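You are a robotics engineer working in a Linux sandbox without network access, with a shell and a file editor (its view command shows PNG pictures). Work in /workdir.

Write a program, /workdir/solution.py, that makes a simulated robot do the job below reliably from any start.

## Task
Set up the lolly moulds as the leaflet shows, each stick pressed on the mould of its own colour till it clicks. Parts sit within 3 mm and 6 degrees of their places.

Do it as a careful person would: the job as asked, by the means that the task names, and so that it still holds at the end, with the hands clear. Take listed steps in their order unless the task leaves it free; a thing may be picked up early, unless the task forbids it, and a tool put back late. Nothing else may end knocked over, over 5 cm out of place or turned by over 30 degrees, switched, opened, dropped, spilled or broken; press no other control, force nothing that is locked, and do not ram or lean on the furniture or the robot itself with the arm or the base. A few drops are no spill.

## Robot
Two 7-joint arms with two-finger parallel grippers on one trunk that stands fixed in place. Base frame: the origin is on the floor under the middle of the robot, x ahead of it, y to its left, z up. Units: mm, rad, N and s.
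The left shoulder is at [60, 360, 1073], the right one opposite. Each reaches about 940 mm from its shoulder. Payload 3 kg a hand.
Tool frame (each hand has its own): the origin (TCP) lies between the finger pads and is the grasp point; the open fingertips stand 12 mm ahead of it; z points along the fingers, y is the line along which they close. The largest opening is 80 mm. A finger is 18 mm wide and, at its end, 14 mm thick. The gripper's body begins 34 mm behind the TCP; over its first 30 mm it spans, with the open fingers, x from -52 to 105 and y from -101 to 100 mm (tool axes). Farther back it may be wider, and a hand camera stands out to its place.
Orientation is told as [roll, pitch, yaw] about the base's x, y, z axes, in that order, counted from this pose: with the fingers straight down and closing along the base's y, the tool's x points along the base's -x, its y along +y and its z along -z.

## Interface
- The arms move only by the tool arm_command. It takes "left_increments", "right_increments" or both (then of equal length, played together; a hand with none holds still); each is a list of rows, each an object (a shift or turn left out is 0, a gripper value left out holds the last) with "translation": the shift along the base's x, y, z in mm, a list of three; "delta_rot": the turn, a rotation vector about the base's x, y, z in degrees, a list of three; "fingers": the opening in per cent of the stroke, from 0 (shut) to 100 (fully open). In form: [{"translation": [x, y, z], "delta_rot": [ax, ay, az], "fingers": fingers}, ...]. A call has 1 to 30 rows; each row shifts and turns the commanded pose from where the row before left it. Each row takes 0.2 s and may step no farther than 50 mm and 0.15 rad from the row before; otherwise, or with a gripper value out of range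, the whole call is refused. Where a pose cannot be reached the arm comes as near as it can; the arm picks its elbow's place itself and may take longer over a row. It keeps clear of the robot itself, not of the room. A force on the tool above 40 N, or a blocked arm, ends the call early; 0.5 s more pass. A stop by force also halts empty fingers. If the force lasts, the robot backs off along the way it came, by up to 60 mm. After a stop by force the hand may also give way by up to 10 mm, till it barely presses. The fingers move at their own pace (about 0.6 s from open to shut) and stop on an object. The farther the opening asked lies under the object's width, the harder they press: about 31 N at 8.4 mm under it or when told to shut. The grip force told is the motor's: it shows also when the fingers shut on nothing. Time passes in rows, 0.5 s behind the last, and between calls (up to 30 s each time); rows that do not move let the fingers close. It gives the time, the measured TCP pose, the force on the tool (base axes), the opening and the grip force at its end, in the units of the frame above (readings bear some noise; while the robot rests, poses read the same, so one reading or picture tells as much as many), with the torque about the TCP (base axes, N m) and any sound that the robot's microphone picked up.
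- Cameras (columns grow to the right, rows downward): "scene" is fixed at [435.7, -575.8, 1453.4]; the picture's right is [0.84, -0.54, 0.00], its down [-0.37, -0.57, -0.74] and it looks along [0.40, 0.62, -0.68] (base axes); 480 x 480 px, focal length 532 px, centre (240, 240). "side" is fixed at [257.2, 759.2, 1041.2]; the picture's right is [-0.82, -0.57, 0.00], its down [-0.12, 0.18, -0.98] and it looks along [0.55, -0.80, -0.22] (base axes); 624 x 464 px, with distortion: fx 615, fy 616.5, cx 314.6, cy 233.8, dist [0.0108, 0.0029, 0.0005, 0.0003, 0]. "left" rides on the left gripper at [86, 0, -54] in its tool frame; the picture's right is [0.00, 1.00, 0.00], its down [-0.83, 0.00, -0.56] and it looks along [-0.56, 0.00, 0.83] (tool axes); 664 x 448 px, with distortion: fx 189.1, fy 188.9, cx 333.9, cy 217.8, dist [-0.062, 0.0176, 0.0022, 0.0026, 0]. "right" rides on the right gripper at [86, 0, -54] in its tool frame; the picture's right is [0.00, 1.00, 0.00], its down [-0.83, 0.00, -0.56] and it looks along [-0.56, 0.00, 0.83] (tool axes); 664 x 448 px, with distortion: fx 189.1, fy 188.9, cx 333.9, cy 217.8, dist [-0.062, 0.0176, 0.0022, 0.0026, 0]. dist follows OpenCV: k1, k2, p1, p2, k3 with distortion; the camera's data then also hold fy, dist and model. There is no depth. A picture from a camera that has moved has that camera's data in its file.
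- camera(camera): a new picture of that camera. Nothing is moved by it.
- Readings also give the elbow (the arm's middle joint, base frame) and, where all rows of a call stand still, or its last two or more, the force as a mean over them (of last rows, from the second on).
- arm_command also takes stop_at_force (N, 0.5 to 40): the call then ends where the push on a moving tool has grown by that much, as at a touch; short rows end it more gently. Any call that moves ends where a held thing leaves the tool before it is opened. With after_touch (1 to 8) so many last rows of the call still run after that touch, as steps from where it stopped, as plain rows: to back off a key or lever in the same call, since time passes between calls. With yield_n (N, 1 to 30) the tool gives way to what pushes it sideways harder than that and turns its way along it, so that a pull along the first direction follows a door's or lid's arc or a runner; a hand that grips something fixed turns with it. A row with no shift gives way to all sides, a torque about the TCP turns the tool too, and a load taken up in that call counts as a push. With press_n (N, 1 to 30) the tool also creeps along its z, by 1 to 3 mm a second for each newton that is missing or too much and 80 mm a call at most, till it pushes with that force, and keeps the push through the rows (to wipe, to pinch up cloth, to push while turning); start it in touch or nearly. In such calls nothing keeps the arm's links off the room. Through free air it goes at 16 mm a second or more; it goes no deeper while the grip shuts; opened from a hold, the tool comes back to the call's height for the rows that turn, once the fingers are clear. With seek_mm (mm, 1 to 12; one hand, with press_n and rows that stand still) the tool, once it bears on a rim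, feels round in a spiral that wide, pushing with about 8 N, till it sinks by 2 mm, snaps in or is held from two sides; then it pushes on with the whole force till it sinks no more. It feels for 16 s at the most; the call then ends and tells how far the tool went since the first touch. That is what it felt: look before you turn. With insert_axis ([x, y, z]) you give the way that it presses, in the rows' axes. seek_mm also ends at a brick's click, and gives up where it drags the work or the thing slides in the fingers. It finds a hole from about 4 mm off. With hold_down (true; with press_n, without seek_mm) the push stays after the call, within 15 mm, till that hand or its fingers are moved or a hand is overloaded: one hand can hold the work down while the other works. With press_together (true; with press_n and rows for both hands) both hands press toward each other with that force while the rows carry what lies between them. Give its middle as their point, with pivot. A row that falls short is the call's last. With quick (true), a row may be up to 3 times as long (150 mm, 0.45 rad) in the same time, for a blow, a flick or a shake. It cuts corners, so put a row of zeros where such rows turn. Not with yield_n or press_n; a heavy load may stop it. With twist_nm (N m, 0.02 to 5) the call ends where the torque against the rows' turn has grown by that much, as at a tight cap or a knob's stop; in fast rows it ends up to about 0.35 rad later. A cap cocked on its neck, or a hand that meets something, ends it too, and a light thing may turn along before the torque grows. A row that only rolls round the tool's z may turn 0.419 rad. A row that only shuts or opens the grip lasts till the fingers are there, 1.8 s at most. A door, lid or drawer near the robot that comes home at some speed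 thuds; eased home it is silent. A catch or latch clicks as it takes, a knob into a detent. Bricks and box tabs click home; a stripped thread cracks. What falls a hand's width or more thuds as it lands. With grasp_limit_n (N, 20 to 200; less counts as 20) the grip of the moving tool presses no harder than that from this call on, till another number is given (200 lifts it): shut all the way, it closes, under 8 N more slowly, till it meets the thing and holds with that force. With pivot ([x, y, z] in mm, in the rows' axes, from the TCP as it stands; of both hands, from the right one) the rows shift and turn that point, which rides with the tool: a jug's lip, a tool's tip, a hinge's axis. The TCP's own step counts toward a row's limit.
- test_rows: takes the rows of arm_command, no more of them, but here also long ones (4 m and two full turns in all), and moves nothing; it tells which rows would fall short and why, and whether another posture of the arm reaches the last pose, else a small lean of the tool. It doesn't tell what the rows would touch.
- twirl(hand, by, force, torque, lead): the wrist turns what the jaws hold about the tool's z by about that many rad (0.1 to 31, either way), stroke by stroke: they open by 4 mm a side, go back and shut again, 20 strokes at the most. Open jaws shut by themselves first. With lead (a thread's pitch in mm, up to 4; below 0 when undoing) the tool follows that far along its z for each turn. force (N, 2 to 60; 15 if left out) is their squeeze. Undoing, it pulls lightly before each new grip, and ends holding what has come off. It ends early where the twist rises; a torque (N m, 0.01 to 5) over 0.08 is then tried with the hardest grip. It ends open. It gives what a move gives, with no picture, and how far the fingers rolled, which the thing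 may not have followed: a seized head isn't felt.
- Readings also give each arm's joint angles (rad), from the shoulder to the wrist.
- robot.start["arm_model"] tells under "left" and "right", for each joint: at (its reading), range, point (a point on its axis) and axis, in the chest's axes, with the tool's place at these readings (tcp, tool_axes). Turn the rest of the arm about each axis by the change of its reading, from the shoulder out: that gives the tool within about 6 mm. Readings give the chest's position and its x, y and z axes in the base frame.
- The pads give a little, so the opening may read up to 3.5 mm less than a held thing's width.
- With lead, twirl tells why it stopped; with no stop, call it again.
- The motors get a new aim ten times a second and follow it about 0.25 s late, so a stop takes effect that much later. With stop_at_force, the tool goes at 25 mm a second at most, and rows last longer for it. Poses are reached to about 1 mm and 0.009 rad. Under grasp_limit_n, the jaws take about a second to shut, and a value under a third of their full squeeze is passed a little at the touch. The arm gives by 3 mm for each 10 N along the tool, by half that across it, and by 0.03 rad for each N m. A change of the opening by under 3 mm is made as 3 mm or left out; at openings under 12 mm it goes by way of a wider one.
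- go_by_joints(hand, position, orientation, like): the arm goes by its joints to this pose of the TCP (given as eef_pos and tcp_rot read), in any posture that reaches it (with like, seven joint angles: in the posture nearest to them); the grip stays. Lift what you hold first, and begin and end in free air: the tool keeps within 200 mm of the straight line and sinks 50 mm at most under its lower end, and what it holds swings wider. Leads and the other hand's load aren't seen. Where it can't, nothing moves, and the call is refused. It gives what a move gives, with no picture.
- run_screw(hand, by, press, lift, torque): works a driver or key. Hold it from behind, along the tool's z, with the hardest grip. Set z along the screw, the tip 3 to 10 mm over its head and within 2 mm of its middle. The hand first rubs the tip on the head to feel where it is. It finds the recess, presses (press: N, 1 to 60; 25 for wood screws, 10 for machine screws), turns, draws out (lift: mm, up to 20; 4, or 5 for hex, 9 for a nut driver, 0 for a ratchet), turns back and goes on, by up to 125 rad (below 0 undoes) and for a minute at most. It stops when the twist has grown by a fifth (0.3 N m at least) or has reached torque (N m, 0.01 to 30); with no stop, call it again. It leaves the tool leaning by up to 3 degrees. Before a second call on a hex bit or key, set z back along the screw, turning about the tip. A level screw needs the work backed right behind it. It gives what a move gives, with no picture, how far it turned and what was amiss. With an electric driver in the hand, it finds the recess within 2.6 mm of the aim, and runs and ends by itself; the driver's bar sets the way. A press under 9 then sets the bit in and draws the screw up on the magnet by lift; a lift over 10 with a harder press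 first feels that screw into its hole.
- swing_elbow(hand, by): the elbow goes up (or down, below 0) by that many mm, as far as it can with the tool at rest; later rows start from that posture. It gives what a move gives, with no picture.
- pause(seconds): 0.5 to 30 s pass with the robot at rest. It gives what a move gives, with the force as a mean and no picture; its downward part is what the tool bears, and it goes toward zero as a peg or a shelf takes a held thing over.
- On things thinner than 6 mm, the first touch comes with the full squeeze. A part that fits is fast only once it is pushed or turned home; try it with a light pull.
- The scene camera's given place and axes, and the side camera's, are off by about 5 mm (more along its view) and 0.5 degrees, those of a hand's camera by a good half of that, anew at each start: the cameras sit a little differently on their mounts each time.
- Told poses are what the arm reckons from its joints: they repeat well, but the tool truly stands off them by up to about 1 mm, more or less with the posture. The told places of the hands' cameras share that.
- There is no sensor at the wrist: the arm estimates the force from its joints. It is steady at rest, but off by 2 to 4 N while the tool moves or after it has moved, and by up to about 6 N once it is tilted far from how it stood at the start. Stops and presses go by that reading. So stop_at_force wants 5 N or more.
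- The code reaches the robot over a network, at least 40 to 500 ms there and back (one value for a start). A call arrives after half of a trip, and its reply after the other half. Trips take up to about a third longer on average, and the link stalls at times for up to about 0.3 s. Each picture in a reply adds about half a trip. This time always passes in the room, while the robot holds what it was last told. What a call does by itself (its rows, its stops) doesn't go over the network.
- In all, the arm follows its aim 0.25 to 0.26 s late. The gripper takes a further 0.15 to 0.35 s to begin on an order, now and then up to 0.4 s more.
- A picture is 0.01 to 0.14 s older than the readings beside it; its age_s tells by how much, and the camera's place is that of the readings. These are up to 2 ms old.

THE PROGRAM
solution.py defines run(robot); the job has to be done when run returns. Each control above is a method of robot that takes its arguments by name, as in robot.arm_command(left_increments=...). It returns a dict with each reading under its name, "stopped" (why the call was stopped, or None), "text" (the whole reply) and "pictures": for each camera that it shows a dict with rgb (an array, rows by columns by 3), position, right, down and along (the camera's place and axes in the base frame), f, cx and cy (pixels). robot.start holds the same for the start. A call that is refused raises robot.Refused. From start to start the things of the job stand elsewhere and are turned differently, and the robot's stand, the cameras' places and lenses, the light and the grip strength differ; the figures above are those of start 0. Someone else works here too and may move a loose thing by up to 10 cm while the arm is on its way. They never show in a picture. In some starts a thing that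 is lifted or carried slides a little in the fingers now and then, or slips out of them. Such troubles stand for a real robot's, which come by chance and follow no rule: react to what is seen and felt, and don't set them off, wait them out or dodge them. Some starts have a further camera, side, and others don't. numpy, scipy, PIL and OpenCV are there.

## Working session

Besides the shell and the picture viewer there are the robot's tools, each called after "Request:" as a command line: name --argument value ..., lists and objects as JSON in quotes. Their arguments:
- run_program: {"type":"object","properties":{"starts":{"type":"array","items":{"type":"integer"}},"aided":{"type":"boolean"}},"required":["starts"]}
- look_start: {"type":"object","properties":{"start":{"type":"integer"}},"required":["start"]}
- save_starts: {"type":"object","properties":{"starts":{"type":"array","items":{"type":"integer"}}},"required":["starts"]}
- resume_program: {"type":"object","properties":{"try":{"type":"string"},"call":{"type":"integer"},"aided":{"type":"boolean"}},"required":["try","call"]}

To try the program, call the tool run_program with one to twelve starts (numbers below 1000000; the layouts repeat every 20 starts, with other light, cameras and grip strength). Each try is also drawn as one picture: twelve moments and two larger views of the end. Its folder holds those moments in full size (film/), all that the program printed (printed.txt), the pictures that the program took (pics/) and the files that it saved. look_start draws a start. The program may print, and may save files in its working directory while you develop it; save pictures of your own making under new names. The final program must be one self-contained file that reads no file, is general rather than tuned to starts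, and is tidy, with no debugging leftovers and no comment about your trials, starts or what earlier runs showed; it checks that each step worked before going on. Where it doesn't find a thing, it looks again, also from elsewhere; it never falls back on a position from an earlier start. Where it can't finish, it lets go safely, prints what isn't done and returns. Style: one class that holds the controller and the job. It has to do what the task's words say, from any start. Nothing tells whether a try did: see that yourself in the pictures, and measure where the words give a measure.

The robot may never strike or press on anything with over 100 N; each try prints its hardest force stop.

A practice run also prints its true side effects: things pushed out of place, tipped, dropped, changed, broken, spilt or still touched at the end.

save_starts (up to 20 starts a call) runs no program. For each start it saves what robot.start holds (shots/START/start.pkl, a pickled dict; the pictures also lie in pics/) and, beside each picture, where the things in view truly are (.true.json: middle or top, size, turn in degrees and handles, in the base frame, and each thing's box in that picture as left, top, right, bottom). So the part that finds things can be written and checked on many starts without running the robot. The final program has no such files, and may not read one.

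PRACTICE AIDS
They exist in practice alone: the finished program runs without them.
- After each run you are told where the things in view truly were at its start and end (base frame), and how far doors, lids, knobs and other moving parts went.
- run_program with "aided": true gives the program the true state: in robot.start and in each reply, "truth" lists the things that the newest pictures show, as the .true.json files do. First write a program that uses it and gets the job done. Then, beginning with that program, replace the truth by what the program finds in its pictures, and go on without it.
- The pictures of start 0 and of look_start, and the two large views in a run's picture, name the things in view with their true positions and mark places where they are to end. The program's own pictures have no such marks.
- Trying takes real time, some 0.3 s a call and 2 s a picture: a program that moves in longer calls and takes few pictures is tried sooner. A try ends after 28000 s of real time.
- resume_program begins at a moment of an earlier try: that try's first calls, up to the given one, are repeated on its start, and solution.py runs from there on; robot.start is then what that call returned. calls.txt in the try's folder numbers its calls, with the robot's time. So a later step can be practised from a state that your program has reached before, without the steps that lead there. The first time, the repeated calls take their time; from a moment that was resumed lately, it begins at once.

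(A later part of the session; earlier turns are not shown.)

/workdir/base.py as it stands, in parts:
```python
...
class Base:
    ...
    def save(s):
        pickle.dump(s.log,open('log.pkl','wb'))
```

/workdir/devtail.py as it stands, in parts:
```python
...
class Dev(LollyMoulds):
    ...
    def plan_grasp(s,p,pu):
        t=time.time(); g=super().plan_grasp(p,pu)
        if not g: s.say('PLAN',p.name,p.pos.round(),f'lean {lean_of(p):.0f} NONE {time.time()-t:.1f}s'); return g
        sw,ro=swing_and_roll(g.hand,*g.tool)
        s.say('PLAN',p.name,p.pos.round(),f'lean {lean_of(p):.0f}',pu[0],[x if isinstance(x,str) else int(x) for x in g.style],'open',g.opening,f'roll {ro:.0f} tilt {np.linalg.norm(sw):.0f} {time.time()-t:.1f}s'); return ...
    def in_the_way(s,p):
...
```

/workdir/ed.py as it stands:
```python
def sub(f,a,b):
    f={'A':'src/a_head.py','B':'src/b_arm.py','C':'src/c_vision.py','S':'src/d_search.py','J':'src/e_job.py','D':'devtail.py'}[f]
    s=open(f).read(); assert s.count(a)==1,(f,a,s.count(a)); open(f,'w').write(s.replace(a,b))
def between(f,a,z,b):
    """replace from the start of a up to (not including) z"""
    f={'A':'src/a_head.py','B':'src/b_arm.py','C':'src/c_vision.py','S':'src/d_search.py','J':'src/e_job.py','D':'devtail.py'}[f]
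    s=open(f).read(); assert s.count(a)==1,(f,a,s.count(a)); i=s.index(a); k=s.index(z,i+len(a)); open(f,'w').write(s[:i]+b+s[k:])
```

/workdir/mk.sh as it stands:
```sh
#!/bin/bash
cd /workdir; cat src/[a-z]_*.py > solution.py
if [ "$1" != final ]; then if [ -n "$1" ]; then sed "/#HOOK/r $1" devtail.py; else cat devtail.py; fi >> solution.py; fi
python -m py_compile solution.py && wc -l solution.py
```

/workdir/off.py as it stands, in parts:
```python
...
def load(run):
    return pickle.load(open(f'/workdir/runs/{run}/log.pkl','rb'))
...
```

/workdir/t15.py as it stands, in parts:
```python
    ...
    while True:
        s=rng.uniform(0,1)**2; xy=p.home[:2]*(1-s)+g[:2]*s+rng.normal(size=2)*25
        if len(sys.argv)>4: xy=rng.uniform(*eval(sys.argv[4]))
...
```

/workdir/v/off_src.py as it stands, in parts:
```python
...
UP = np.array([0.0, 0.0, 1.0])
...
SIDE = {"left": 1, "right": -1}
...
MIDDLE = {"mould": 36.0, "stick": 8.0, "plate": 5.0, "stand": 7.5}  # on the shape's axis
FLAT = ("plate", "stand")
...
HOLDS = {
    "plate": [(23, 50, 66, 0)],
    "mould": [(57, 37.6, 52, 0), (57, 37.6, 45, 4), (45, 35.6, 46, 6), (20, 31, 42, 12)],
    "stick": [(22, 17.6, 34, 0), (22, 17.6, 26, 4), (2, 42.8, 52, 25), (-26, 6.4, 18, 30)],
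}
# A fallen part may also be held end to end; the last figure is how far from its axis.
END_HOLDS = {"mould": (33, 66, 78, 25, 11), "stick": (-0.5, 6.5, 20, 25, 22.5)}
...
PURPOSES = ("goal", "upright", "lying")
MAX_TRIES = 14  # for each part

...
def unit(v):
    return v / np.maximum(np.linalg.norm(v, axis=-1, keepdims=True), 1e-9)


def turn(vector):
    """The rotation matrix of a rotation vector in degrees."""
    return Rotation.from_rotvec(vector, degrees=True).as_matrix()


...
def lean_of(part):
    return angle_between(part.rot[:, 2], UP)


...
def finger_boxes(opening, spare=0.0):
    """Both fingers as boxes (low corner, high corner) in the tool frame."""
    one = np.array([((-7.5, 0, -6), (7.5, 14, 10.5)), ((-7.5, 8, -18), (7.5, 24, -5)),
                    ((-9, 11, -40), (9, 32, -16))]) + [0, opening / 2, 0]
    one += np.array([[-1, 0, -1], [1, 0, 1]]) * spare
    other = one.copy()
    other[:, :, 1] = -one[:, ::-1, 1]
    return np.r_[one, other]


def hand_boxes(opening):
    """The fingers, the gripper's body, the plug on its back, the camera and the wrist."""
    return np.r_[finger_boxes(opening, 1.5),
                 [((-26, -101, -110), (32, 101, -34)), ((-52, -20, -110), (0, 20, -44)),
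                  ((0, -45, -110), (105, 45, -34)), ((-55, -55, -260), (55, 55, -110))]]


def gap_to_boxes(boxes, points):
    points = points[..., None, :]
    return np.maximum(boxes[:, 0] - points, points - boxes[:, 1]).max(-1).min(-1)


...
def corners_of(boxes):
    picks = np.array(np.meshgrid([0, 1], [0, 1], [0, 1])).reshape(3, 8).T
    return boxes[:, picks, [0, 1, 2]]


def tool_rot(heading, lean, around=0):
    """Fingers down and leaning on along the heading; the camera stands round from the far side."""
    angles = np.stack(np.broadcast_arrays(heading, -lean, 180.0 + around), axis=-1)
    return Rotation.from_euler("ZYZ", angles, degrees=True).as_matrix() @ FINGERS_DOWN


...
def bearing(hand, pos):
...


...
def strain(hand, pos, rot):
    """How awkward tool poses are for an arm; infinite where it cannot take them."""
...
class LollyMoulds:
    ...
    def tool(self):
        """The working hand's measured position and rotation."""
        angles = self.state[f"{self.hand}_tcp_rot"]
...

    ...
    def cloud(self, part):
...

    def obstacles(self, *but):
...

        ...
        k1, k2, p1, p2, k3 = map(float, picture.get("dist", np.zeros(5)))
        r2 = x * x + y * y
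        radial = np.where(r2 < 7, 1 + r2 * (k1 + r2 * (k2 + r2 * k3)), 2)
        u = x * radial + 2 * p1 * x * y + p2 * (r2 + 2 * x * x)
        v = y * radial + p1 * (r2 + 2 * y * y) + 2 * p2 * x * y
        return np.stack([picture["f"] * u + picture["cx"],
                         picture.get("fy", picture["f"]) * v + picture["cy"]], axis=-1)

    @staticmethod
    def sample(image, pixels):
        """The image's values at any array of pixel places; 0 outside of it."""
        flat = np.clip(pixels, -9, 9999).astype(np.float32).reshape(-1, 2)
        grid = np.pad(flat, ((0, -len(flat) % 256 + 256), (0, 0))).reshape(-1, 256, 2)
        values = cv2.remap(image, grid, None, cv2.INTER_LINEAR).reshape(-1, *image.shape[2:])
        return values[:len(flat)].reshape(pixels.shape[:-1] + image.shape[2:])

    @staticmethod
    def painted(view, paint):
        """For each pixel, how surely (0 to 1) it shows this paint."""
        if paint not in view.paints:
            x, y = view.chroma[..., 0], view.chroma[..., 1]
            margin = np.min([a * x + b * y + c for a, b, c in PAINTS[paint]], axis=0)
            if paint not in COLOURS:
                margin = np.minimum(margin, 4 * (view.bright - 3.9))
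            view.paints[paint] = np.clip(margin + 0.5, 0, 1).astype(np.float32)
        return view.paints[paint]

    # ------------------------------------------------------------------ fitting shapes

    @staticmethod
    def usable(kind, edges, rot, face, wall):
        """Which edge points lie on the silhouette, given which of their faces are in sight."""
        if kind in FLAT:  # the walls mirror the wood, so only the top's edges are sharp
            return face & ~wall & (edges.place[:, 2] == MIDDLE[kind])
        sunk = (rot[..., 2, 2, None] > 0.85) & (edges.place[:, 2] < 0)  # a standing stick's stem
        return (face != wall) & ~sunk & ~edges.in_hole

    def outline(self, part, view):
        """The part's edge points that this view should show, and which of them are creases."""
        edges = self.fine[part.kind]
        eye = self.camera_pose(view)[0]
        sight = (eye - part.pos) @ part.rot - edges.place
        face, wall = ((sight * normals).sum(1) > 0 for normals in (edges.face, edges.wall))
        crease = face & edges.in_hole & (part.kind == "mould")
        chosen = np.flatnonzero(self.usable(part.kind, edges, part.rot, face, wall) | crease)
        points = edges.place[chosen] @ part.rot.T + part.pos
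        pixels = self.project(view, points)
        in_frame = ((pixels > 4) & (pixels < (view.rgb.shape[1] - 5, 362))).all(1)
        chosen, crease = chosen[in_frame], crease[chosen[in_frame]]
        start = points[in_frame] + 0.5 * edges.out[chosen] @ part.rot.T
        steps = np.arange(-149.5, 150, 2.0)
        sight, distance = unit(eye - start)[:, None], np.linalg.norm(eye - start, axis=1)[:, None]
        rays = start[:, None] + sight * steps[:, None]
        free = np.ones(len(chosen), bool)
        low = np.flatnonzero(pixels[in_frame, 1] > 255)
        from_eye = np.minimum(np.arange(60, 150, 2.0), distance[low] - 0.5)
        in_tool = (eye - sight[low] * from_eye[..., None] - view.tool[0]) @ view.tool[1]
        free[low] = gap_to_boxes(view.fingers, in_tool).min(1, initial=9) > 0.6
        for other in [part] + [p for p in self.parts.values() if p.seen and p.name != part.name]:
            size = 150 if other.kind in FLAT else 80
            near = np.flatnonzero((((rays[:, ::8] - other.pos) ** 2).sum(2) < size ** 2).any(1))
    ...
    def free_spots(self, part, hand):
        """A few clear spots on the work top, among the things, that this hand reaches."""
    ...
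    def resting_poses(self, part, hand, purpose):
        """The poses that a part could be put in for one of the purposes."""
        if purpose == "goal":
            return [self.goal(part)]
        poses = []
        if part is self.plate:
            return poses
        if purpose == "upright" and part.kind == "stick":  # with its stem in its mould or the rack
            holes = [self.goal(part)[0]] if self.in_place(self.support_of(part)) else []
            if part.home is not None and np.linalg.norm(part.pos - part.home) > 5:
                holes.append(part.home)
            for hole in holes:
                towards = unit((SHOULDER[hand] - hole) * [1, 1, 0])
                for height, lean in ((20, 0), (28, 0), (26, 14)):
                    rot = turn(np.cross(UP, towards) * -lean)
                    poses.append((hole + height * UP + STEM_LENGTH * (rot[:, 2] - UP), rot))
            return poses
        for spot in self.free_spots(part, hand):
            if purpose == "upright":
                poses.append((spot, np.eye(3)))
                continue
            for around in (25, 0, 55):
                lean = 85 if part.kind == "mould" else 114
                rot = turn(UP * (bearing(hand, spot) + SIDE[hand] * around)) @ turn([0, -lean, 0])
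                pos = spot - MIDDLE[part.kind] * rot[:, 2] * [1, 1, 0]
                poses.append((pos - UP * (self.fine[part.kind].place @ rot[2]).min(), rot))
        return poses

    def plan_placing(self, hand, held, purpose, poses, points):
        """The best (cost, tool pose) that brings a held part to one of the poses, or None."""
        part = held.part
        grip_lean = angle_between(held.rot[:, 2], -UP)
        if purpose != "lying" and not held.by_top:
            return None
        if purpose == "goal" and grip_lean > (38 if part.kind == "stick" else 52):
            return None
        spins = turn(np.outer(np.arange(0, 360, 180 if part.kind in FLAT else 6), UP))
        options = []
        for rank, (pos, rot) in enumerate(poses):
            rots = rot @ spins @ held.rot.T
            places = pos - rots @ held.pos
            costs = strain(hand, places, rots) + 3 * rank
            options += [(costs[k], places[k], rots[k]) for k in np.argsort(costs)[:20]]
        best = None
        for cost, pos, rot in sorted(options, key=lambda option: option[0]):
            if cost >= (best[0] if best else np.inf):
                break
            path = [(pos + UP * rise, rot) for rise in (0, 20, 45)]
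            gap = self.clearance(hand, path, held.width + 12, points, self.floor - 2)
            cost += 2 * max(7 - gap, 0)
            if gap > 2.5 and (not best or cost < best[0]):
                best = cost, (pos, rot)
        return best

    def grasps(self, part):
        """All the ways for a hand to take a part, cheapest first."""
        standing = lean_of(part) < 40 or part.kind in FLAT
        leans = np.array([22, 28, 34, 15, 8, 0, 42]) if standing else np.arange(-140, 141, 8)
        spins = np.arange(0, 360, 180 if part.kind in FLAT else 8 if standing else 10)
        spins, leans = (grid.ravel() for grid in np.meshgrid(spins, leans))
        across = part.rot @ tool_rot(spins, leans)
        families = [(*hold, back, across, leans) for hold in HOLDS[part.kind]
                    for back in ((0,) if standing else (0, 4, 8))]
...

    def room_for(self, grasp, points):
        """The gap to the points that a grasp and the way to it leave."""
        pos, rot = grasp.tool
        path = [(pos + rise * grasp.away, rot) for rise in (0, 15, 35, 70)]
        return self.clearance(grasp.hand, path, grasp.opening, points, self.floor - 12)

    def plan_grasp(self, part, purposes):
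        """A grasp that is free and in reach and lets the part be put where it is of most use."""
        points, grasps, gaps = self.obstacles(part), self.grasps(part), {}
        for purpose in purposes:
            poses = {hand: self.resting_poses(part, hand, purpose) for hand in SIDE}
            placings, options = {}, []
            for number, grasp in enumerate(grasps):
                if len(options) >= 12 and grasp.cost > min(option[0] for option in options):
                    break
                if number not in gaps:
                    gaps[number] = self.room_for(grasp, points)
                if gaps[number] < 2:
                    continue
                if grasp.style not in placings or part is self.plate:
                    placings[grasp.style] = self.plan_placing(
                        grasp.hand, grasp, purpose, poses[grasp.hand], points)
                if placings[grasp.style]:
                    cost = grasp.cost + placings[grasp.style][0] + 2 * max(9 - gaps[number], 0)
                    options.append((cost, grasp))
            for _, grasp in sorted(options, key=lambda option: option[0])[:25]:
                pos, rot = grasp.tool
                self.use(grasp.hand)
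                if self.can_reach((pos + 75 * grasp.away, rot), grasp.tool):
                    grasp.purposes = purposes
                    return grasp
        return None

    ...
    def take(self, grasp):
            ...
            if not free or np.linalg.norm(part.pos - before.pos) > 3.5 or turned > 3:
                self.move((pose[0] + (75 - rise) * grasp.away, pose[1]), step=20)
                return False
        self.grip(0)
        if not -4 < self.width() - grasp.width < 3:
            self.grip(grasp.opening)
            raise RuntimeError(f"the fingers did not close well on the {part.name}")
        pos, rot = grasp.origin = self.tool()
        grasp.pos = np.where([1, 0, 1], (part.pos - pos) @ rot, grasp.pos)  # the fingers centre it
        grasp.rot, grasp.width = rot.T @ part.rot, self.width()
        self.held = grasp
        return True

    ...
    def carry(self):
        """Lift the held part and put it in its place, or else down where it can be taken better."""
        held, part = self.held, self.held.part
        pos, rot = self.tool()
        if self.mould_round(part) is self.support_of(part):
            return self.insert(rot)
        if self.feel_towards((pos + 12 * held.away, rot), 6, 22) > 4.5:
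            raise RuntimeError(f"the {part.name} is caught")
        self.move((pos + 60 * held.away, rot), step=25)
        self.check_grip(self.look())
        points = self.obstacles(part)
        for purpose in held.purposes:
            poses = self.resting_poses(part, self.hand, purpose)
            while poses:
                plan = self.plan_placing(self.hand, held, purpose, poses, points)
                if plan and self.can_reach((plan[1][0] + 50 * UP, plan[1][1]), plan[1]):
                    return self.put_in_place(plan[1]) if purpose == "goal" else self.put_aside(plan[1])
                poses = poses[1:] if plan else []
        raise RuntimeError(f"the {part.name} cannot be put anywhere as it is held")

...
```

```bash
cd /workdir; wc -l solution.py src/*.py; sed -i 's/        s=rng.uniform(0,1)\*\*2; xy=p.home\[:2\]\*(1-s)+g\[:2\]\*s+rng.normal(size=2)\*25/        s=rng.uniform(0,1)**2; xy=p.home[:2]*(1-s)+g[:2]*s+rng.normal(size=2)*25\n        if len(sys.argv)>4: xy=rng.uniform(*eval(sys.argv[4]))/' t15.py; (OMP_NUM_THREADS=1 timeout 500 python t15.py stick 2 24 "([690,-135],[850,-80])" > v/c1.txt 2>&1 &  OMP_NUM_THREADS=1 timeout 500 python t15.py stick 3 20 "([720,-78],[850,100])" > v/c2.txt 2>&1; wait); cat v/c1.txt; echo; cat v/c2.txt
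```

```text
  1476 solution.py
   241 src/a_head.py
   162 src/b_arm.py
   206 src/c_vision.py
   307 src/d_search.py
   487 src/e_job.py
  2879 total
12 [ 793. -113.] 730 None None [] 1s 0s
8 [ 847. -110.] 730 None None [] 0s 0s
8 [ 731. -101.] 730 ['left', 0, 22, -90] 4.5 None 1s 0s
7 [691. -85.] 730 ['right', 22, 8, 116] 5.7 None 1s 0s
9 [701. -89.] 730 ['left', -26, 0, 132] 9.4 None 2s 0s
8 [ 759. -102.] 730 None None [] 1s 0s
12 [699. -93.] 730 ['right', 0, 22, 90] 9.8 None 1s 0s
12 [ 791. -108.] 730 None None [] 1s 0s
11 [ 819. -115.] 730 None None [] 0s 0s
11 [824. -98.] 730 None None [] 0s 0s
8 [ 766. -104.] 730 None None [] 1s 0s
10 [697. -96.] 730 ['right', 22, 8, 116] 3.3 None 1s 0s
9 [ 785. -105.] 730 None None [] 1s 0s
10 [ 786. -106.] 730 None None [] 1s 0s
7 [ 746. -115.] 730 None None [] 1s 0s
9 [ 714. -112.] 730 ['right', 0, 22, 90] 8.5 None 1s 0s
10 [ 731. -108.] 730 None None [] 1s 0s
11 [ 790. -104.] 730 None None [] 1s 0s
7 [ 769. -111.] 730 None None [] 1s 0s
12 [ 838. -111.] 730 None None [] 0s 0s
7 [698. -95.] 730 ['left', -26, 0, -92] 2.2 None 2s 0s
10 [693. -84.] 730 ['left', 22, 8, -68] 12.9 None 2s 0s
8 [ 834. -102.] 730 None None [] 0s 0s
8 [691. -89.] 730 ['right', -26, 0, -84] 4.3 None 1s 0s

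11 [720. -75.] 771 ['left', -26, 0, 132] 7.2 None 6s 0s
7 [844. -77.] 771 ['right', -26, 0, 124] 12.8 None 2s 0s
9 [720. -76.] 771 ['left', 22, 8, 124] 3.6 None 6s 0s
11 [848. -77.] 771 ['right', -26, 4, 124] 11.0 None 2s 0s
12 [848. -73.] 771 None None [] 1s 0s
9 [721. -75.] 771 ['right', 22, 8, -76] 3.4 None 5s 0s
7 [722. -74.] 771 ['left', -26, 0, 116] 8.3 None 6s 0s
7 [722. -72.] 771 ['left', 22, 8, 84] 2.2 None 5s 0s
11 [721. -71.] 771 ['right', -26, 0, -100] 6.8 None 6s 0s
12 [724. -78.] 771 ['left', -26, 0, 116] 9.5 None 6s 0s
12 [842. -77.] 771 ['right', -26, 0, 124] 10.7 None 2s 0s
10 [723. -78.] 771 ['left', -26, 0, 116] 14.0 None 5s 0s
12 [723. -75.] 771 ['left', 22, 8, -76] 2.5 None 5s 0s
8 [721. -77.] 771 ['left', 22, 8, 76] 6.3 None 8s 0s
10 [850. -69.] 771 ['right', -26, 8, -108] 2.5 None 2s 0s
7 [723. -76.] 771 ['left', 22, 8, 124] 2.4 None 7s 0s
10 [849. -75.] 771 None None [] 2s 0s
7 [724. -76.] 771 ['left', 22, 8, 76] 2.5 None 6s 0s
8 [723. -72.] 771 ['left', 22, 8, 92] 4.0 None 5s 0s
10 [725. -75.] 771 ['left', 22, 8, 124] 3.1 None 6s 0s
```

```bash
cd /workdir; cat > t16.py <<'E'
from off import *
import glob,json
from scipy.spatial.transform import Rotation as R
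def proj(p,P):
    ax=np.array([p['right'],p['down'],p['along']]); l=(P-p['position'])@ax.T
    return np.c_[p['f']*l[:,0]/l[:,2]+p['cx'],p.get('fy',p['f'])*l[:,1]/l[:,2]+p['cy']],l[:,2]
out=[]
for f in sorted(glob.glob('shots/*/start.pkl')):
    s=pickle.load(open(f,'rb'))
    for cam in ('scene','side'):
        if cam not in s['pictures']: continue
        p=s['pictures'][cam]
        for h in SIDE:
            pos,rot=tool(s,h); uv,d=proj(p,(pos+rot@[20,0,-60])[None]); H,W=p['rgb'].shape[:2]
            if 40<uv[0,0]<W-40 and 40<uv[0,1]<H-30: out.append((round(d[0]),f,cam,h,uv[0].round()))
for o in sorted(out,key=lambda o:o[0])[:12]: print(o)
E
python t16.py; ls runs/013_start5 runs/013_start5/film | head -40
```

```text
(482, 'shots/10/start.pkl', 'side', 'left', array([365.,  56.]))
(486, 'shots/0/start.pkl', 'scene', 'right', array([ 46., 295.]))
(488, 'shots/20/start.pkl', 'side', 'right', array([376.,  74.]))
(502, 'shots/18/start.pkl', 'scene', 'left', array([368., 345.]))
(503, 'shots/21/start.pkl', 'side', 'right', array([275.,  85.]))
(509, 'shots/3/start.pkl', 'side', 'left', array([323., 134.]))
(509, 'shots/4/start.pkl', 'side', 'right', array([264.,  47.]))
(514, 'shots/1234/start.pkl', 'scene', 'right', array([258., 156.]))
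(516, 'shots/5/start.pkl', 'side', 'left', array([385., 106.]))
(521, 'shots/13/start.pkl', 'side', 'right', array([294.,  56.]))
(530, 'shots/20/start.pkl', 'scene', 'right', array([183., 343.]))
(540, 'shots/10/start.pkl', 'scene', 'right', array([168., 305.]))
runs/013_start5:
calls.txt
film
film.png
log.pkl
log.txt
pics
printed.txt
solution.py

runs/013_start5/film:
00_0s.png
01_71s.png
02_114s.png
03_185s.png
04_270s.png
05_441s.png
06_617s.png
07_898s.png
08_1054s.png
09_1297s.png
10_1518s.png
11_1811s.png
```

```bash
cd /workdir; cat > t16.py <<'E'
from off import *
def proj(p,P):
    ax=np.array([p['right'],p['down'],p['along']]); l=(P-p['position'])@ax.T
    return np.c_[p['f']*l[:,0]/l[:,2]+p['cx'],p.get('fy',p['f'])*l[:,1]/l[:,2]+p['cy']]
ims=[]
for n,cam,h in ((3,'side','left'),(5,'side','left'),(21,'side','right'),(13,'side','right')):
    s=pickle.load(open(f'shots/{n}/start.pkl','rb')); p=s['pictures'][cam]; pos,rot=tool(s,h)
    k=2.2; im=cv2.resize(np.pad(p['rgb'],((150,150),(150,150),(0,0))),None,fx=k,fy=k,interpolation=cv2.INTER_CUBIC)
    print(n,((p['position']-pos)@rot).round())
    for c in corners_of(hand_boxes(80))[:9]:
        uv=(proj(p,c@rot.T+pos)+150.5)*k
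        for a in range(8):
            for b in range(a):
                if bin(a^b).count('1')==1: cv2.line(im,tuple(np.int32(uv[a])),tuple(np.int32(uv[b])),(255,0,0),1,cv2.LINE_AA)
    u,v=np.int32((proj(p,(pos+rot@[20,0,-45])[None])[0]+150)*k)
    ims.append(im[v-220:v+220,u-330:u+330])
save('v/a.png',np.vstack([np.hstack(ims[:2]),np.hstack(ims[2:])]))
E
python t16.py
```

```text
3 [ 332.  402. -146.]
5 [ 289.  435. -202.]
21 [ 267. -456. -116.]
13 [ 228. -501.  -46.]
```

View /workdir/v/a.png

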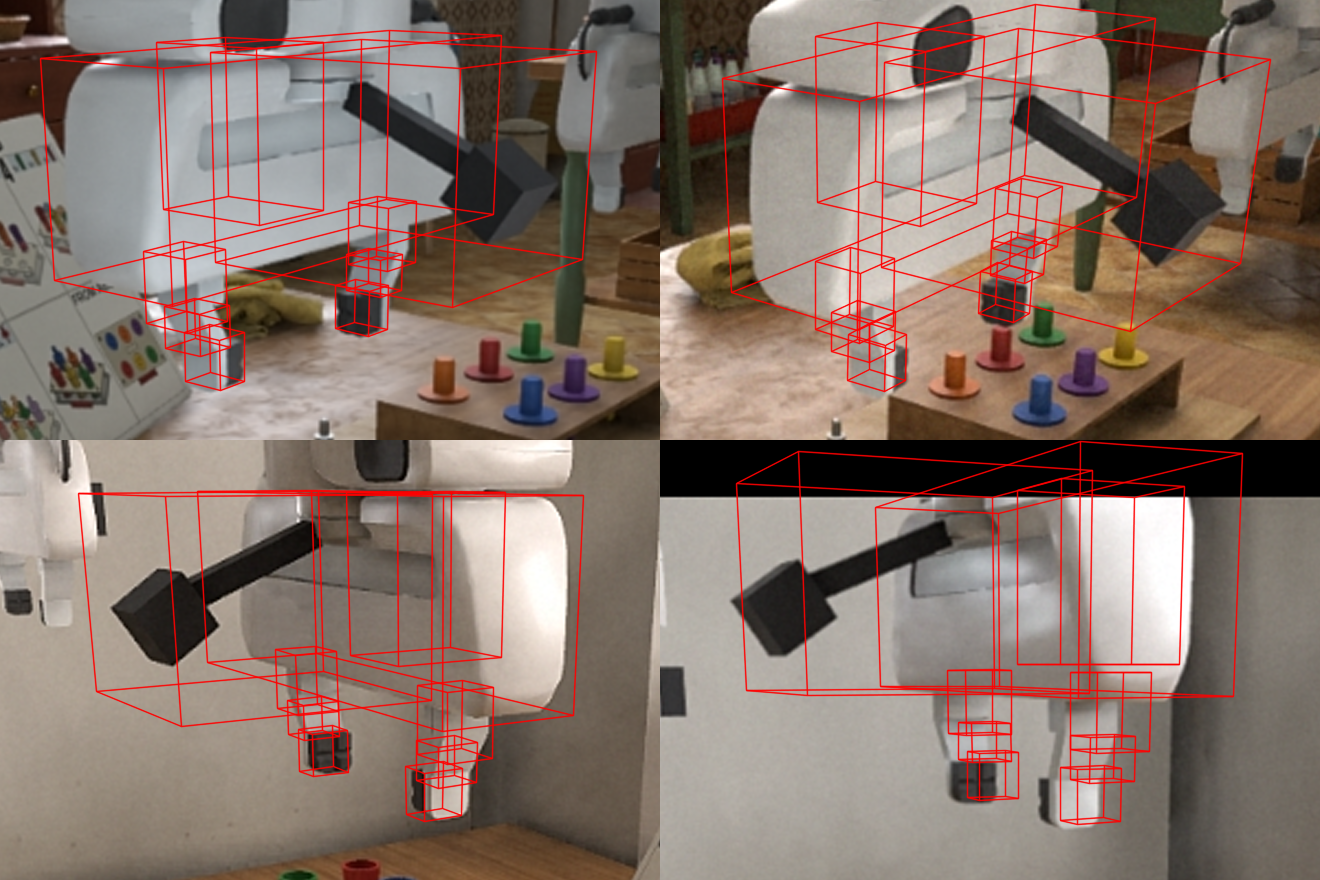

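```bash
cd /workdir; cat > solution.py <<'E'
import numpy as np, pickle
def run(robot):
    s=robot.start; out=[]
    d=np.array([438,495,1007.])-s['left_eef_pos']
    s=robot.arm_command(left_increments=[{'translation':(d/8).tolist()}]*8)
    yaw=0
    for y,f in ((34.5,100),(-55.5,100),(-55.5,20),(-145.5,20)):
        n=int(abs(y-yaw)/7)+2
        s=robot.arm_command(left_increments=[{'delta_rot':[0,0,(y-yaw)/n],'fingers':f}]*n+[{}]*3); yaw=y
        r=robot.camera(camera='side'); out.append(({k:v for k,v in s.items() if k not in('pictures','truth')},r['pictures']['side']))
    pickle.dump(out,open('hand.pkl','wb'))
E
```

```text
(no output)
```

Request:
run_program --starts '[0]' --aided true

```text
start 0: the program ran to its end; ended at 16 s after 9 calls; force stops 0; side effects: none; picture: runs/014_start0/film.png
truly, at the start (base frame, mm): holed lolly plate middle [685.0, 313.0, 744.0], turned -90.0 degrees; red lolly mould middle [867.0, 363.0, 763.0], turned -90.0 degrees; yellow lolly mould middle [867.0, 223.0, 763.0], turned -90.0 degrees; green lolly mould middle [797.0, 363.0, 763.0], turned -90.0 degrees; blue lolly mould middle [867.0, 293.0, 763.0], turned -90.0 degrees; orange lolly mould middle [797.0, 293.0, 763.0], turned -90.0 degrees; purple lolly mould middle [797.0, 223.0, 763.0], turned -90.0 degrees; red lolly stick middle [796.0, -247.0, 775.0], turned -90.0 degrees; yellow lolly stick middle [714.0, -319.0, 775.0], turned -90.0 degrees; green lolly stick middle [796.0, -319.0, 775.0], turned -90.0 degrees; blue lolly stick middle [714.0, -175.0, 775.0], turned -90.0 degrees; orange lolly stick middle [796.0, -175.0, 775.0], turned -90.0 degrees; purple lolly stick middle [714.0, -247.0, 775.0], turned -90.0 degrees
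truly, at the end (base frame, mm): holed lolly plate middle [685.0, 313.0, 744.0], turned -90.0 degrees; red lolly mould middle [867.0, 363.0, 763.0], turned -90.0 degrees; yellow lolly mould middle [867.0, 223.0, 763.0], turned -90.0 degrees; green lolly mould middle [797.0, 363.0, 763.0], turned -90.0 degrees; blue lolly mould middle [867.0, 293.0, 763.0], turned -90.0 degrees; orange lolly mould middle [797.0, 293.0, 763.0], turned -90.0 degrees; purple lolly mould middle [797.0, 223.0, 763.0], turned -90.0 degrees; red lolly stick middle [796.0, -247.0, 775.0], turned -90.0 degrees; yellow lolly stick middle [714.0, -319.0, 775.0], turned -90.0 degrees; green lolly stick middle [796.0, -319.0, 775.0], turned -90.0 degrees; blue lolly stick middle [714.0, -175.0, 775.0], turned -90.0 degrees; orange lolly stick middle [796.0, -175.0, 775.0], turned -90.0 degrees; purple lolly stick middle [714.0, -247.0, 775.0], turned -90.0 degrees; fridge door middle [463.0, 894.0, 933.0], turned to 0.0 degrees (shut 0.0, open 120.0)
truly, parts that move: fridge door turns from 0 (shut) to 120 (open) degrees: 0 at the start, 0 to 0 on the way, 0 at the end
```

```bash
cd /workdir; ./mk.sh final; cat > t16.py <<'E'
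from off import *
def proj(p,P):
    ax=np.array([p['right'],p['down'],p['along']]); l=(P-p['position'])@ax.T
    return np.stack([p['f']*l[...,0]/l[...,2]+p['cx'],p.get('fy',p['f'])*l[...,1]/l[...,2]+p['cy']],-1)
ims=[]
for (s,p),ax in zip(pickle.load(open('runs/014_start0/hand.pkl','rb')),(0,1,1,0)):
    pos,rot=tool(s,'left'); k=2.6
    a,z=np.meshgrid(np.arange(-125,125,1/k),np.arange(-120,25,1/k)); P=np.zeros(a.shape+(3,)); P[...,ax]=a; P[...,2]=z
    im=cv2.remap(p['rgb'],proj(p,P@rot.T+pos).astype(np.float32),None,cv2.INTER_CUBIC)
    for g in range(-120,121,20): cv2.line(im,(int((g+125)*k),0),(int((g+125)*k),999),(255,0,0) if g==0 else (0,160,255),1); cv2.putText(im,str(g),(int((g+125)*k)+2,372),0,.35,(255,255,0))
    for g in range(-120,21,20): cv2.line(im,(0,int((g+120)*k)),(999,int((g+120)*k)),(255,0,0) if g==0 else (0,160,255),1); cv2.putText(im,str(g),(2,int((g+120)*k)-2),0,.35,(255,255,0))
    print(((p['position']-pos)@rot).round(),s['left_width']); ims.append(im)
save('v/a.png',np.vstack([np.hstack(ims[:2]),np.hstack(ims[2:])]))
E
python t16.py
```

```text
1403 solution.py
[ -1. 320. -34.] 80.1
[321.   2. -34.] 80.1
[321.   2. -34.] 15.6
[   1. -320.  -34.] 15.6
```

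View /workdir/v/a.png

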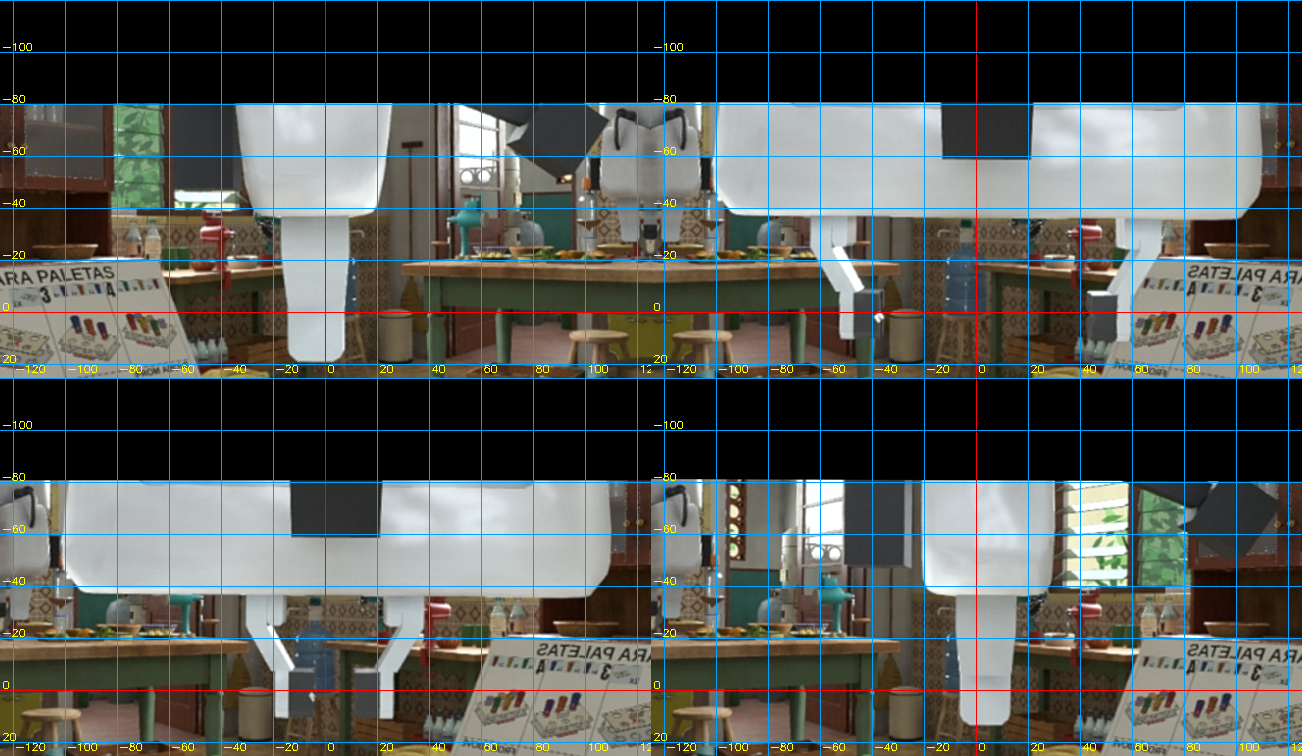

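```bash
cd /workdir; cat > e4.py <<'E'
from ed import *
between('A','def hand_boxes(opening):','def gap_to_boxes','''def hand_boxes(opening):
    """The fingers, the gripper's body, its cable, the camera with its arm, and the wrist."""
    return np.r_[finger_boxes(opening, 1.5),
                 [((-23, -101, -60), (23, 101, -35)), ((-32, -101, -110), (32, 101, -60)),
                  ((-52, -20, -110), (0, 20, -75)), ((68, -16, -110), (112, 16, -48)),
                  ((0, -10, -110), (70, 10, -65)), ((-55, -55, -260), (55, 55, -110))]]


''')
sub('A','((-9, 11, -40), (9, 32, -16))','((-9.5, 11, -40), (9.5, 29, -16))')
between('A','# A fallen part may also be held','MAX_TRIES','''# A fallen part may also be held end to end: height, width and opening as above, how far from the
# axis, and by how many degrees the fingers may be askew, since they turn the part as they close.
END_HOLDS = {"mould": (33, 66, 78, 8, [0]), "stick": (0, 6.5, 30, 21.4, [0, -24, 24])}
# How a part is put down, best first. All but the first serve to get a better grip on it.
PURPOSES = ("goal", "upright", "lying", "upside down")
''')
between('J','''        for spot in self.free_spots(part, hand):''','    def plan_placing','''        for spot in self.free_spots(part, hand):
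            lying = 85 if part.kind == "mould" else 114
            lean = {"upright": 0, "lying": lying, "upside down": 180}[purpose]
            for around in (25, 0, 55) if purpose == "lying" else (0,):
                rot = turn(UP * (bearing(hand, spot) + SIDE[hand] * around)) @ turn([0, -lean, 0])
                pos = spot - MIDDLE[part.kind] * rot[:, 2] * [1, 1, 0]
                poses.append((pos - UP * (self.fine[part.kind].place @ rot[2]).min(), rot))
        return poses

''')
sub('J','''        if purpose != "lying" and not held.by_top:''','''        if purpose in ("goal", "upright") and not held.by_top:''')
between('J','    def grasps(self, part):','    def room_for','''    @staticmethod
    def holds(part):
        """The ways in which the fingers fit a part, each with the tool poses all round its axis."""
        standing = lean_of(part) < 40 or part.kind in FLAT
        spins, axis = np.arange(0, 360, 180 if part.kind in FLAT else 8), part.rot[:, 2]
        leans, backs = ((22, 28, 34, 15, 8, 0, 42), [0]) if standing else (range(-180, 180, 8), (0, 4, 8))
        for lean, back, (height, width, opening, cost) in product(leans, backs, HOLDS[part.kind]):
            rots = part.rot @ tool_rot(spins, lean)
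            yield Record(places=part.pos + height * axis - back * rots[:, :, 2], rots=rots, width=width,
                         opening=opening, cost=cost + back + 0.3 * abs(lean - 22), squeeze=np.eye(3),
                         by_top=height > 21, style=(height, back, lean))
        if not standing:
            height, width, opening, radius, skews = END_HOLDS[part.kind]
            for roll, tip, yaw in product((-90, 90), skews, skews):
                square, squeeze = part.rot @ tool_rot(spins, 90, roll), turn([tip, 0, yaw])
                places = part.pos + height * axis - radius * square[:, :, 2] - 3 * square @ squeeze[:, 2]
                yield Record(places=places, rots=square @ squeeze, width=width, opening=opening,
                             cost=50 + 0.4 * (abs(tip) + abs(yaw)), squeeze=squeeze, by_top=False,
                             style=(roll, tip, yaw, "endwise"))

    def grasps(self, part):
        """All the grasps in an arm's range that keep off the part and the floor, cheapest first."""
        own, grasps = self.cloud(part), []
        floor = min(self.floor, own[:, 2].min())
        for hold in self.holds(part):
            places, rots, boxes = hold.places, hold.rots, hand_boxes(hold.opening)
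            lowest = (corners_of(boxes).reshape(-1, 3) @ rots[:, 2].T).min(0) + places[:, 2]
            usable = (rots[:, 2, 2] < -0.55) & (lowest > floor + 1.2)
            if not usable.any() or gap_to_boxes(boxes, (own - places[0]) @ rots[0]).min() < 1.2:
                continue
            for hand in SIDE:
                costs = hold.cost + strain(hand, places, rots)
                costs += 6 * (hand != self.hand) + 30 * abs(rots[:, 2, 1])
                for failed in part.failed_grasps:
                    costs += 25 * (np.linalg.norm(rots - failed, axis=(1, 2)) < 0.6)
                for k in np.flatnonzero(usable & np.isfinite(costs)):
                    along = lean_of(part) < 40 and part.kind not in FLAT
                    grasp = Record(**vars(hold), part=part, hand=hand, tool=(places[k], rots[k]))
                    grasp.away = part.rot[:, 2] if along else unit(UP - rots[k, 2, 1] * rots[k, :, 1])
                    grasp.pos = hold.squeeze @ rots[k].T @ (part.pos - places[k])
                    grasp.rot, grasp.cost = hold.squeeze @ rots[k].T @ part.rot, costs[k]
                    grasps.append(grasp)
        return sorted(grasps, key=lambda grasp: grasp.cost)

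''')
sub('J','''                if grasp.style not in placings or part is self.plate:
                    placings[grasp.style] = self.plan_placing(
                        grasp.hand, grasp, purpose, poses[grasp.hand], points)
                if placings[grasp.style]:
                    cost = grasp.cost + placings[grasp.style][0] + 2 * max(9 - gaps[number], 0)
''','''                key = grasp.hand, grasp.style
                if key not in placings or part is self.plate:
                    placings[key] = self.plan_placing(grasp, purpose, poses[grasp.hand], points)
                if placings[key]:
                    cost = grasp.cost + placings[key][0] + 2 * max(9 - gaps[number], 0)
''')
sub('J','def plan_placing(self, hand, held, purpose, poses, points):','def plan_placing(self, held, purpose, poses, points):')
sub('J','''        part = held.part
        grip_lean''','''        part, hand = held.part, held.hand
        grip_lean''')
sub('J','self.plan_placing(self.hand, held, purpose','self.plan_placing(held, purpose')
sub('J','''        grasp.pos = np.where([1, 0, 1], (part.pos - pos) @ rot, grasp.pos)  # the fingers centre it
        grasp.rot, grasp.width = rot.T @ part.rot, self.width()
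''','''        into_hand = grasp.squeeze @ rot.T
        grasp.pos = np.where([1, 0, 1], into_hand @ (part.pos - pos), grasp.pos)  # the fingers centre it
        grasp.rot, grasp.width = into_hand @ part.rot, self.width()
''')
sub('D',"pu[0],[x if","pu[0],g.hand,[x if")
E
python e4.py; ./mk.sh; (OMP_NUM_THREADS=1 timeout 500 python t15.py stick 2 24 "([690,-135],[850,-80])" > v/c1.txt 2>&1 &  OMP_NUM_THREADS=1 timeout 500 python t15.py mould 3 24 "([740,150],[890,330])" > v/c2.txt 2>&1; wait); cat v/c1.txt; echo; cat v/c2.txt
```

```text
1483 solution.py
12 [ 793. -113.] 730 [90, 0, 24, 'endwise'] 4.7 None 1s 0s
8 [ 847. -110.] 730 None None [] 0s 0s
8 [ 731. -101.] 730 [-90, 0, 0, 'endwise'] 5.7 None 2s 0s
7 [691. -85.] 730 [22, 8, -108] 2.8 None 2s 0s
9 [701. -89.] 730 [-26, 0, 116] 12.7 None 4s 0s
8 [ 759. -102.] 730 None None [] 1s 0s
12 [699. -93.] 730 [-90, 0, 0, 'endwise'] 7.4 None 2s 0s
12 [ 791. -108.] 730 None None [] 1s 0s
11 [ 819. -115.] 730 None None [] 1s 0s
11 [824. -98.] 730 None None [] 1s 0s
8 [ 766. -104.] 730 None None [] 1s 0s
10 [697. -96.] 730 [22, 8, -124] 6.5 None 2s 0s
9 [ 785. -105.] 730 [90, 0, 24, 'endwise'] 6.9 None 1s 0s
10 [ 786. -106.] 730 None None [] 1s 0s
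7 [ 746. -115.] 730 None None [] 2s 0s
9 [ 714. -112.] 730 [-90, 0, 0, 'endwise'] 7.9 None 1s 0s
10 [ 731. -108.] 730 None None [] 1s 1s
11 [ 790. -104.] 730 None None [] 1s 0s
7 [ 769. -111.] 730 None None [] 1s 0s
12 [ 838. -111.] 730 None None [] 1s 0s
7 [698. -95.] 730 [-26, 8, 124] 7.8 None 3s 0s
10 [693. -84.] 730 [22, 8, 84] 8.6 None 2s 0s
8 [ 834. -102.] 730 [90, 0, -24, 'endwise'] 2.3 None 1s 0s
8 [691. -89.] 730 [-90, 0, 24, 'endwise'] 12.4 None 2s 0s

5 [754. 228.] 730 [57, 8, 52] 15.7 None 1s 0s
1 [799. 243.] 730 None None ['orange mould'] 1s 1s
4 [837. 275.] 730 [57, 0, 76] 5.6 None 1s 0s
4 [787. 311.] 730 [57, 8, 52] 15.7 None 1s 0s
2 [785. 284.] 730 [57, 8, 76] 7.7 None 1s 0s
3 [842. 298.] 730 [45, 8, 76] 8.0 None 1s 0s
6 [799. 236.] 730 [57, 4, 68] 14.0 None 1s 0s
5 [781. 251.] 730 [57, 8, 52] 15.7 None 1s 0s
1 [748. 216.] 730 [57, 4, 92] 10.5 None 3s 0s
4 [759. 203.] 730 [57, 8, 52] 8.0 None 1s 0s
2 [822. 277.] 730 [20, 8, 108] 8.1 None 1s 0s
6 [840. 270.] 730 [57, 8, 52] 15.1 None 1s 0s
2 [812. 247.] 730 [20, 8, -84] 2.0 None 1s 0s
4 [771. 283.] 730 [57, 8, 52] 15.7 None 1s 0s
6 [792. 237.] 730 [57, 0, 76] 16.4 None 1s 0s
3 [852. 320.] 730 [57, 8, -84] 4.1 None 0s 0s
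5 [812. 212.] 730 [57, 8, 52] 15.7 None 1s 0s
5 [827. 169.] 730 None None [] 1s 0s
6 [817. 223.] 730 [57, 8, -52] 3.5 None 1s 0s
3 [881. 173.] 730 None None ['yellow mould'] 1s 0s
5 [840. 223.] 730 [57, 8, 52] 6.8 None 1s 0s
5 [855. 239.] 730 [57, 4, -92] 12.6 None 1s 0s
2 [825. 324.] 730 None None ['green mould'] 1s 1s
4 [824. 269.] 730 [57, 4, -92] 5.8 None 1s 0s
```

```bash
cd /workdir; cat >> t15.py <<'E'
    if not gr and not w:
        gs=j.grasps(p); pts=j.obstacles(p); gaps=np.array([j.room_for(g,pts) for g in gs])
        print('     heading',np.degrees(np.arctan2(p.rot[1,2],p.rot[0,2])).round(),'n',len(gs),'endwise',sum(len(g.style)==4 for g in gs),'best',gaps.max().round(1),gs[gaps.argmax()].style,gs[gaps.argmax()].tool[1][:,2].round(2))
        g=gs[gaps.argmax()]; loc=(pts-g.tool[0])@g.tool[1]; d=gap_to_boxes(hand_boxes(g.opening),loc); print('     at',pts[d.argmin()].round(),loc[d.argmin()].round(),d.min().round(1))
E
(OMP_NUM_THREADS=1 timeout 500 python t15.py stick 2 24 "([690,-135],[850,-80])" > v/c1.txt 2>&1 &  OMP_NUM_THREADS=1 timeout 500 python t15.py mould 3 24 "([740,150],[890,190])" > v/c2.txt 2>&1; wait); grep -A2 "None \[\]" v/c1.txt | grep -v "^--"; echo; cat v/c2.txt
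```

```text
8 [ 847. -110.] 730 None None [] 0s 0s
     heading 115.0 n 168 endwise 18 best -2.9 (-26, 8, 108) [ 0.28  0.01 -0.96]
     at [ 835. -158.  781.] [ -7. -26. -17.] -2.9
8 [ 759. -102.] 730 None None [] 2s 0s
     heading -4.0 n 963 endwise 6 best -3.2 (-26, 8, 156) [ 0.67 -0.26 -0.7 ]
     at [718. -74. 766.] [  6. -22.  -9.] -3.2
12 [ 791. -108.] 730 None None [] 1s 0s
     heading -17.0 n 768 endwise 6 best -2.8 (-26, 8, 116) [ 0.06  0.11 -0.99]
     at [764. -79. 766.] [ -4. -20.   7.] -2.8
11 [ 819. -115.] 730 None None [] 1s 0s
     heading -40.0 n 534 endwise 8 best -3.1 (-26, 8, 116) [ 0.18  0.17 -0.97]
     at [806. -79. 766.] [ -4. -19.   9.] -3.1
11 [824. -98.] 730 None None [] 1s 0s
     heading 30.0 n 391 endwise 0 best -3.1 (-26, 8, -124) [ 0.06  0.23 -0.97]
     at [ 800. -146.  781.] [  7. -27. -18.] -3.1
8 [ 766. -104.] 730 None None [] 1s 0s
     heading 2.0 n 899 endwise 0 best -2.3 (-26, 8, 108) [-0.12 -0.   -0.99]
     at [ 743. -135.  781.] [  4.  31. -11.] -2.3
10 [ 786. -106.] 730 None None [] 1s 0s
     heading 25.0 n 660 endwise 0 best 1.1 (-26, 8, 132) [ 0.47 -0.22 -0.85]
     at [ 754. -135.  781.] [-10.  18.  -6.] 1.1
7 [ 746. -115.] 730 None None [] 2s 0s
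     heading -25.0 n 1071 endwise 17 best 0.8 (-26, 8, 156) [ 0.71 -0.1  -0.7 ]
     at [723. -79. 771.] [-10. -22.   3.] 0.8
10 [ 731. -108.] 730 None None [] 2s 1s
     heading -44.0 n 1160 endwise 24 best -1.3 (-26, 8, -124) [ 0.58  0.23 -0.78]
     at [718. -74. 771.] [ 8. 16.  9.] -1.3
11 [ 790. -104.] 730 None None [] 1s 0s
     heading 17.0 n 675 endwise 0 best -0.4 (-26, 8, -140) [ 0.48 -0.08 -0.87]
     at [ 754. -135.  781.] [  9. -22.  -9.] -0.4
7 [ 769. -111.] 730 None None [] 1s 0s
     heading -5.0 n 882 endwise 2 best -3.2 (-26, 4, -100) [-0.25  0.09 -0.96]
     at [ 743. -135.  781.] [ -2. -25. -18.] -3.2
12 [ 838. -111.] 730 None None [] 1s 0s
     heading 99.0 n 241 endwise 21 best -3.0 (-26, 8, -108) [ 0.21 -0.08 -0.97]
     at [ 812. -146.  781.] [  1.  27. -17.] -3.0

5 [754. 167.] 730 [-90, 0, 0, 'endwise'] 8.1 None 1s 0s
1 [872. 154.] 730 None None [] 0s 0s
     heading -54.0 n 31 endwise 7 best -0.4 (90, 0, 0, 'endwise') [ 0.38  0.17 -0.91]
     at [837. 136. 780.] [-22.   0. -35.] -0.4
4 [784. 185.] 730 [57, 8, -44] 4.8 None 1s 0s
3 [771. 184.] 730 [57, 4, 76] 8.6 None 1s 0s
6 [858. 182.] 730 [57, 8, 100] 12.7 None 1s 0s
6 [772. 184.] 730 [57, 4, 60] 10.9 None 1s 0s
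1 [797. 186.] 730 [57, 0, 84] 2.8 None 1s 0s
2 [881. 155.] 730 None None [] 1s 0s
     heading 149.0 n 146 endwise 0 best -5.2 (57, 8, 68) [ 0.38  0.07 -0.92]
     at [832. 133. 752.] [  4. -41.  -9.] -5.2
5 [871. 173.] 730 None None [] 1s 0s
     heading -13.0 n 124 endwise 0 best -5.2 (20, 8, -100) [ 0.21 -0.26 -0.94]
     at [811. 113. 804.] [ 16. -83. -40.] -5.2
5 [742. 182.] 730 [57, 8, 52] 8.2 None 1s 0s
4 [827. 178.] 730 None None ['yellow mould'] 1s 0s
3 [810. 182.] 730 None None ['yellow mould'] 1s 0s
2 [804. 188.] 730 [57, 4, 92] 7.4 None 1s 0s
6 [790. 179.] 730 [-90, 0, 0, 'endwise'] 15.7 None 1s 0s
6 [779. 179.] 730 [20, 8, -100] 6.6 None 1s 0s
3 [792. 182.] 730 [-90, 0, 0, 'endwise'] 10.7 None 1s 0s
5 [876. 170.] 730 [-90, 0, 0, 'endwise'] 5.8 None 0s 0s
1 [847. 174.] 730 None None ['yellow mould'] 1s 0s
5 [871. 185.] 730 [45, 8, -100] 8.8 None 1s 0s
2 [800. 185.] 730 None None ['yellow mould'] 1s 0s
6 [746. 189.] 730 [57, 8, -84] 4.2 None 1s 0s
3 [744. 176.] 730 [57, 8, -84] 4.2 None 1s 0s
3 [819. 181.] 730 [20, 4, -76] 9.0 None 1s 0s
1 [863. 173.] 730 None None ['blue mould', 'yellow mould'] 1s 0s
```

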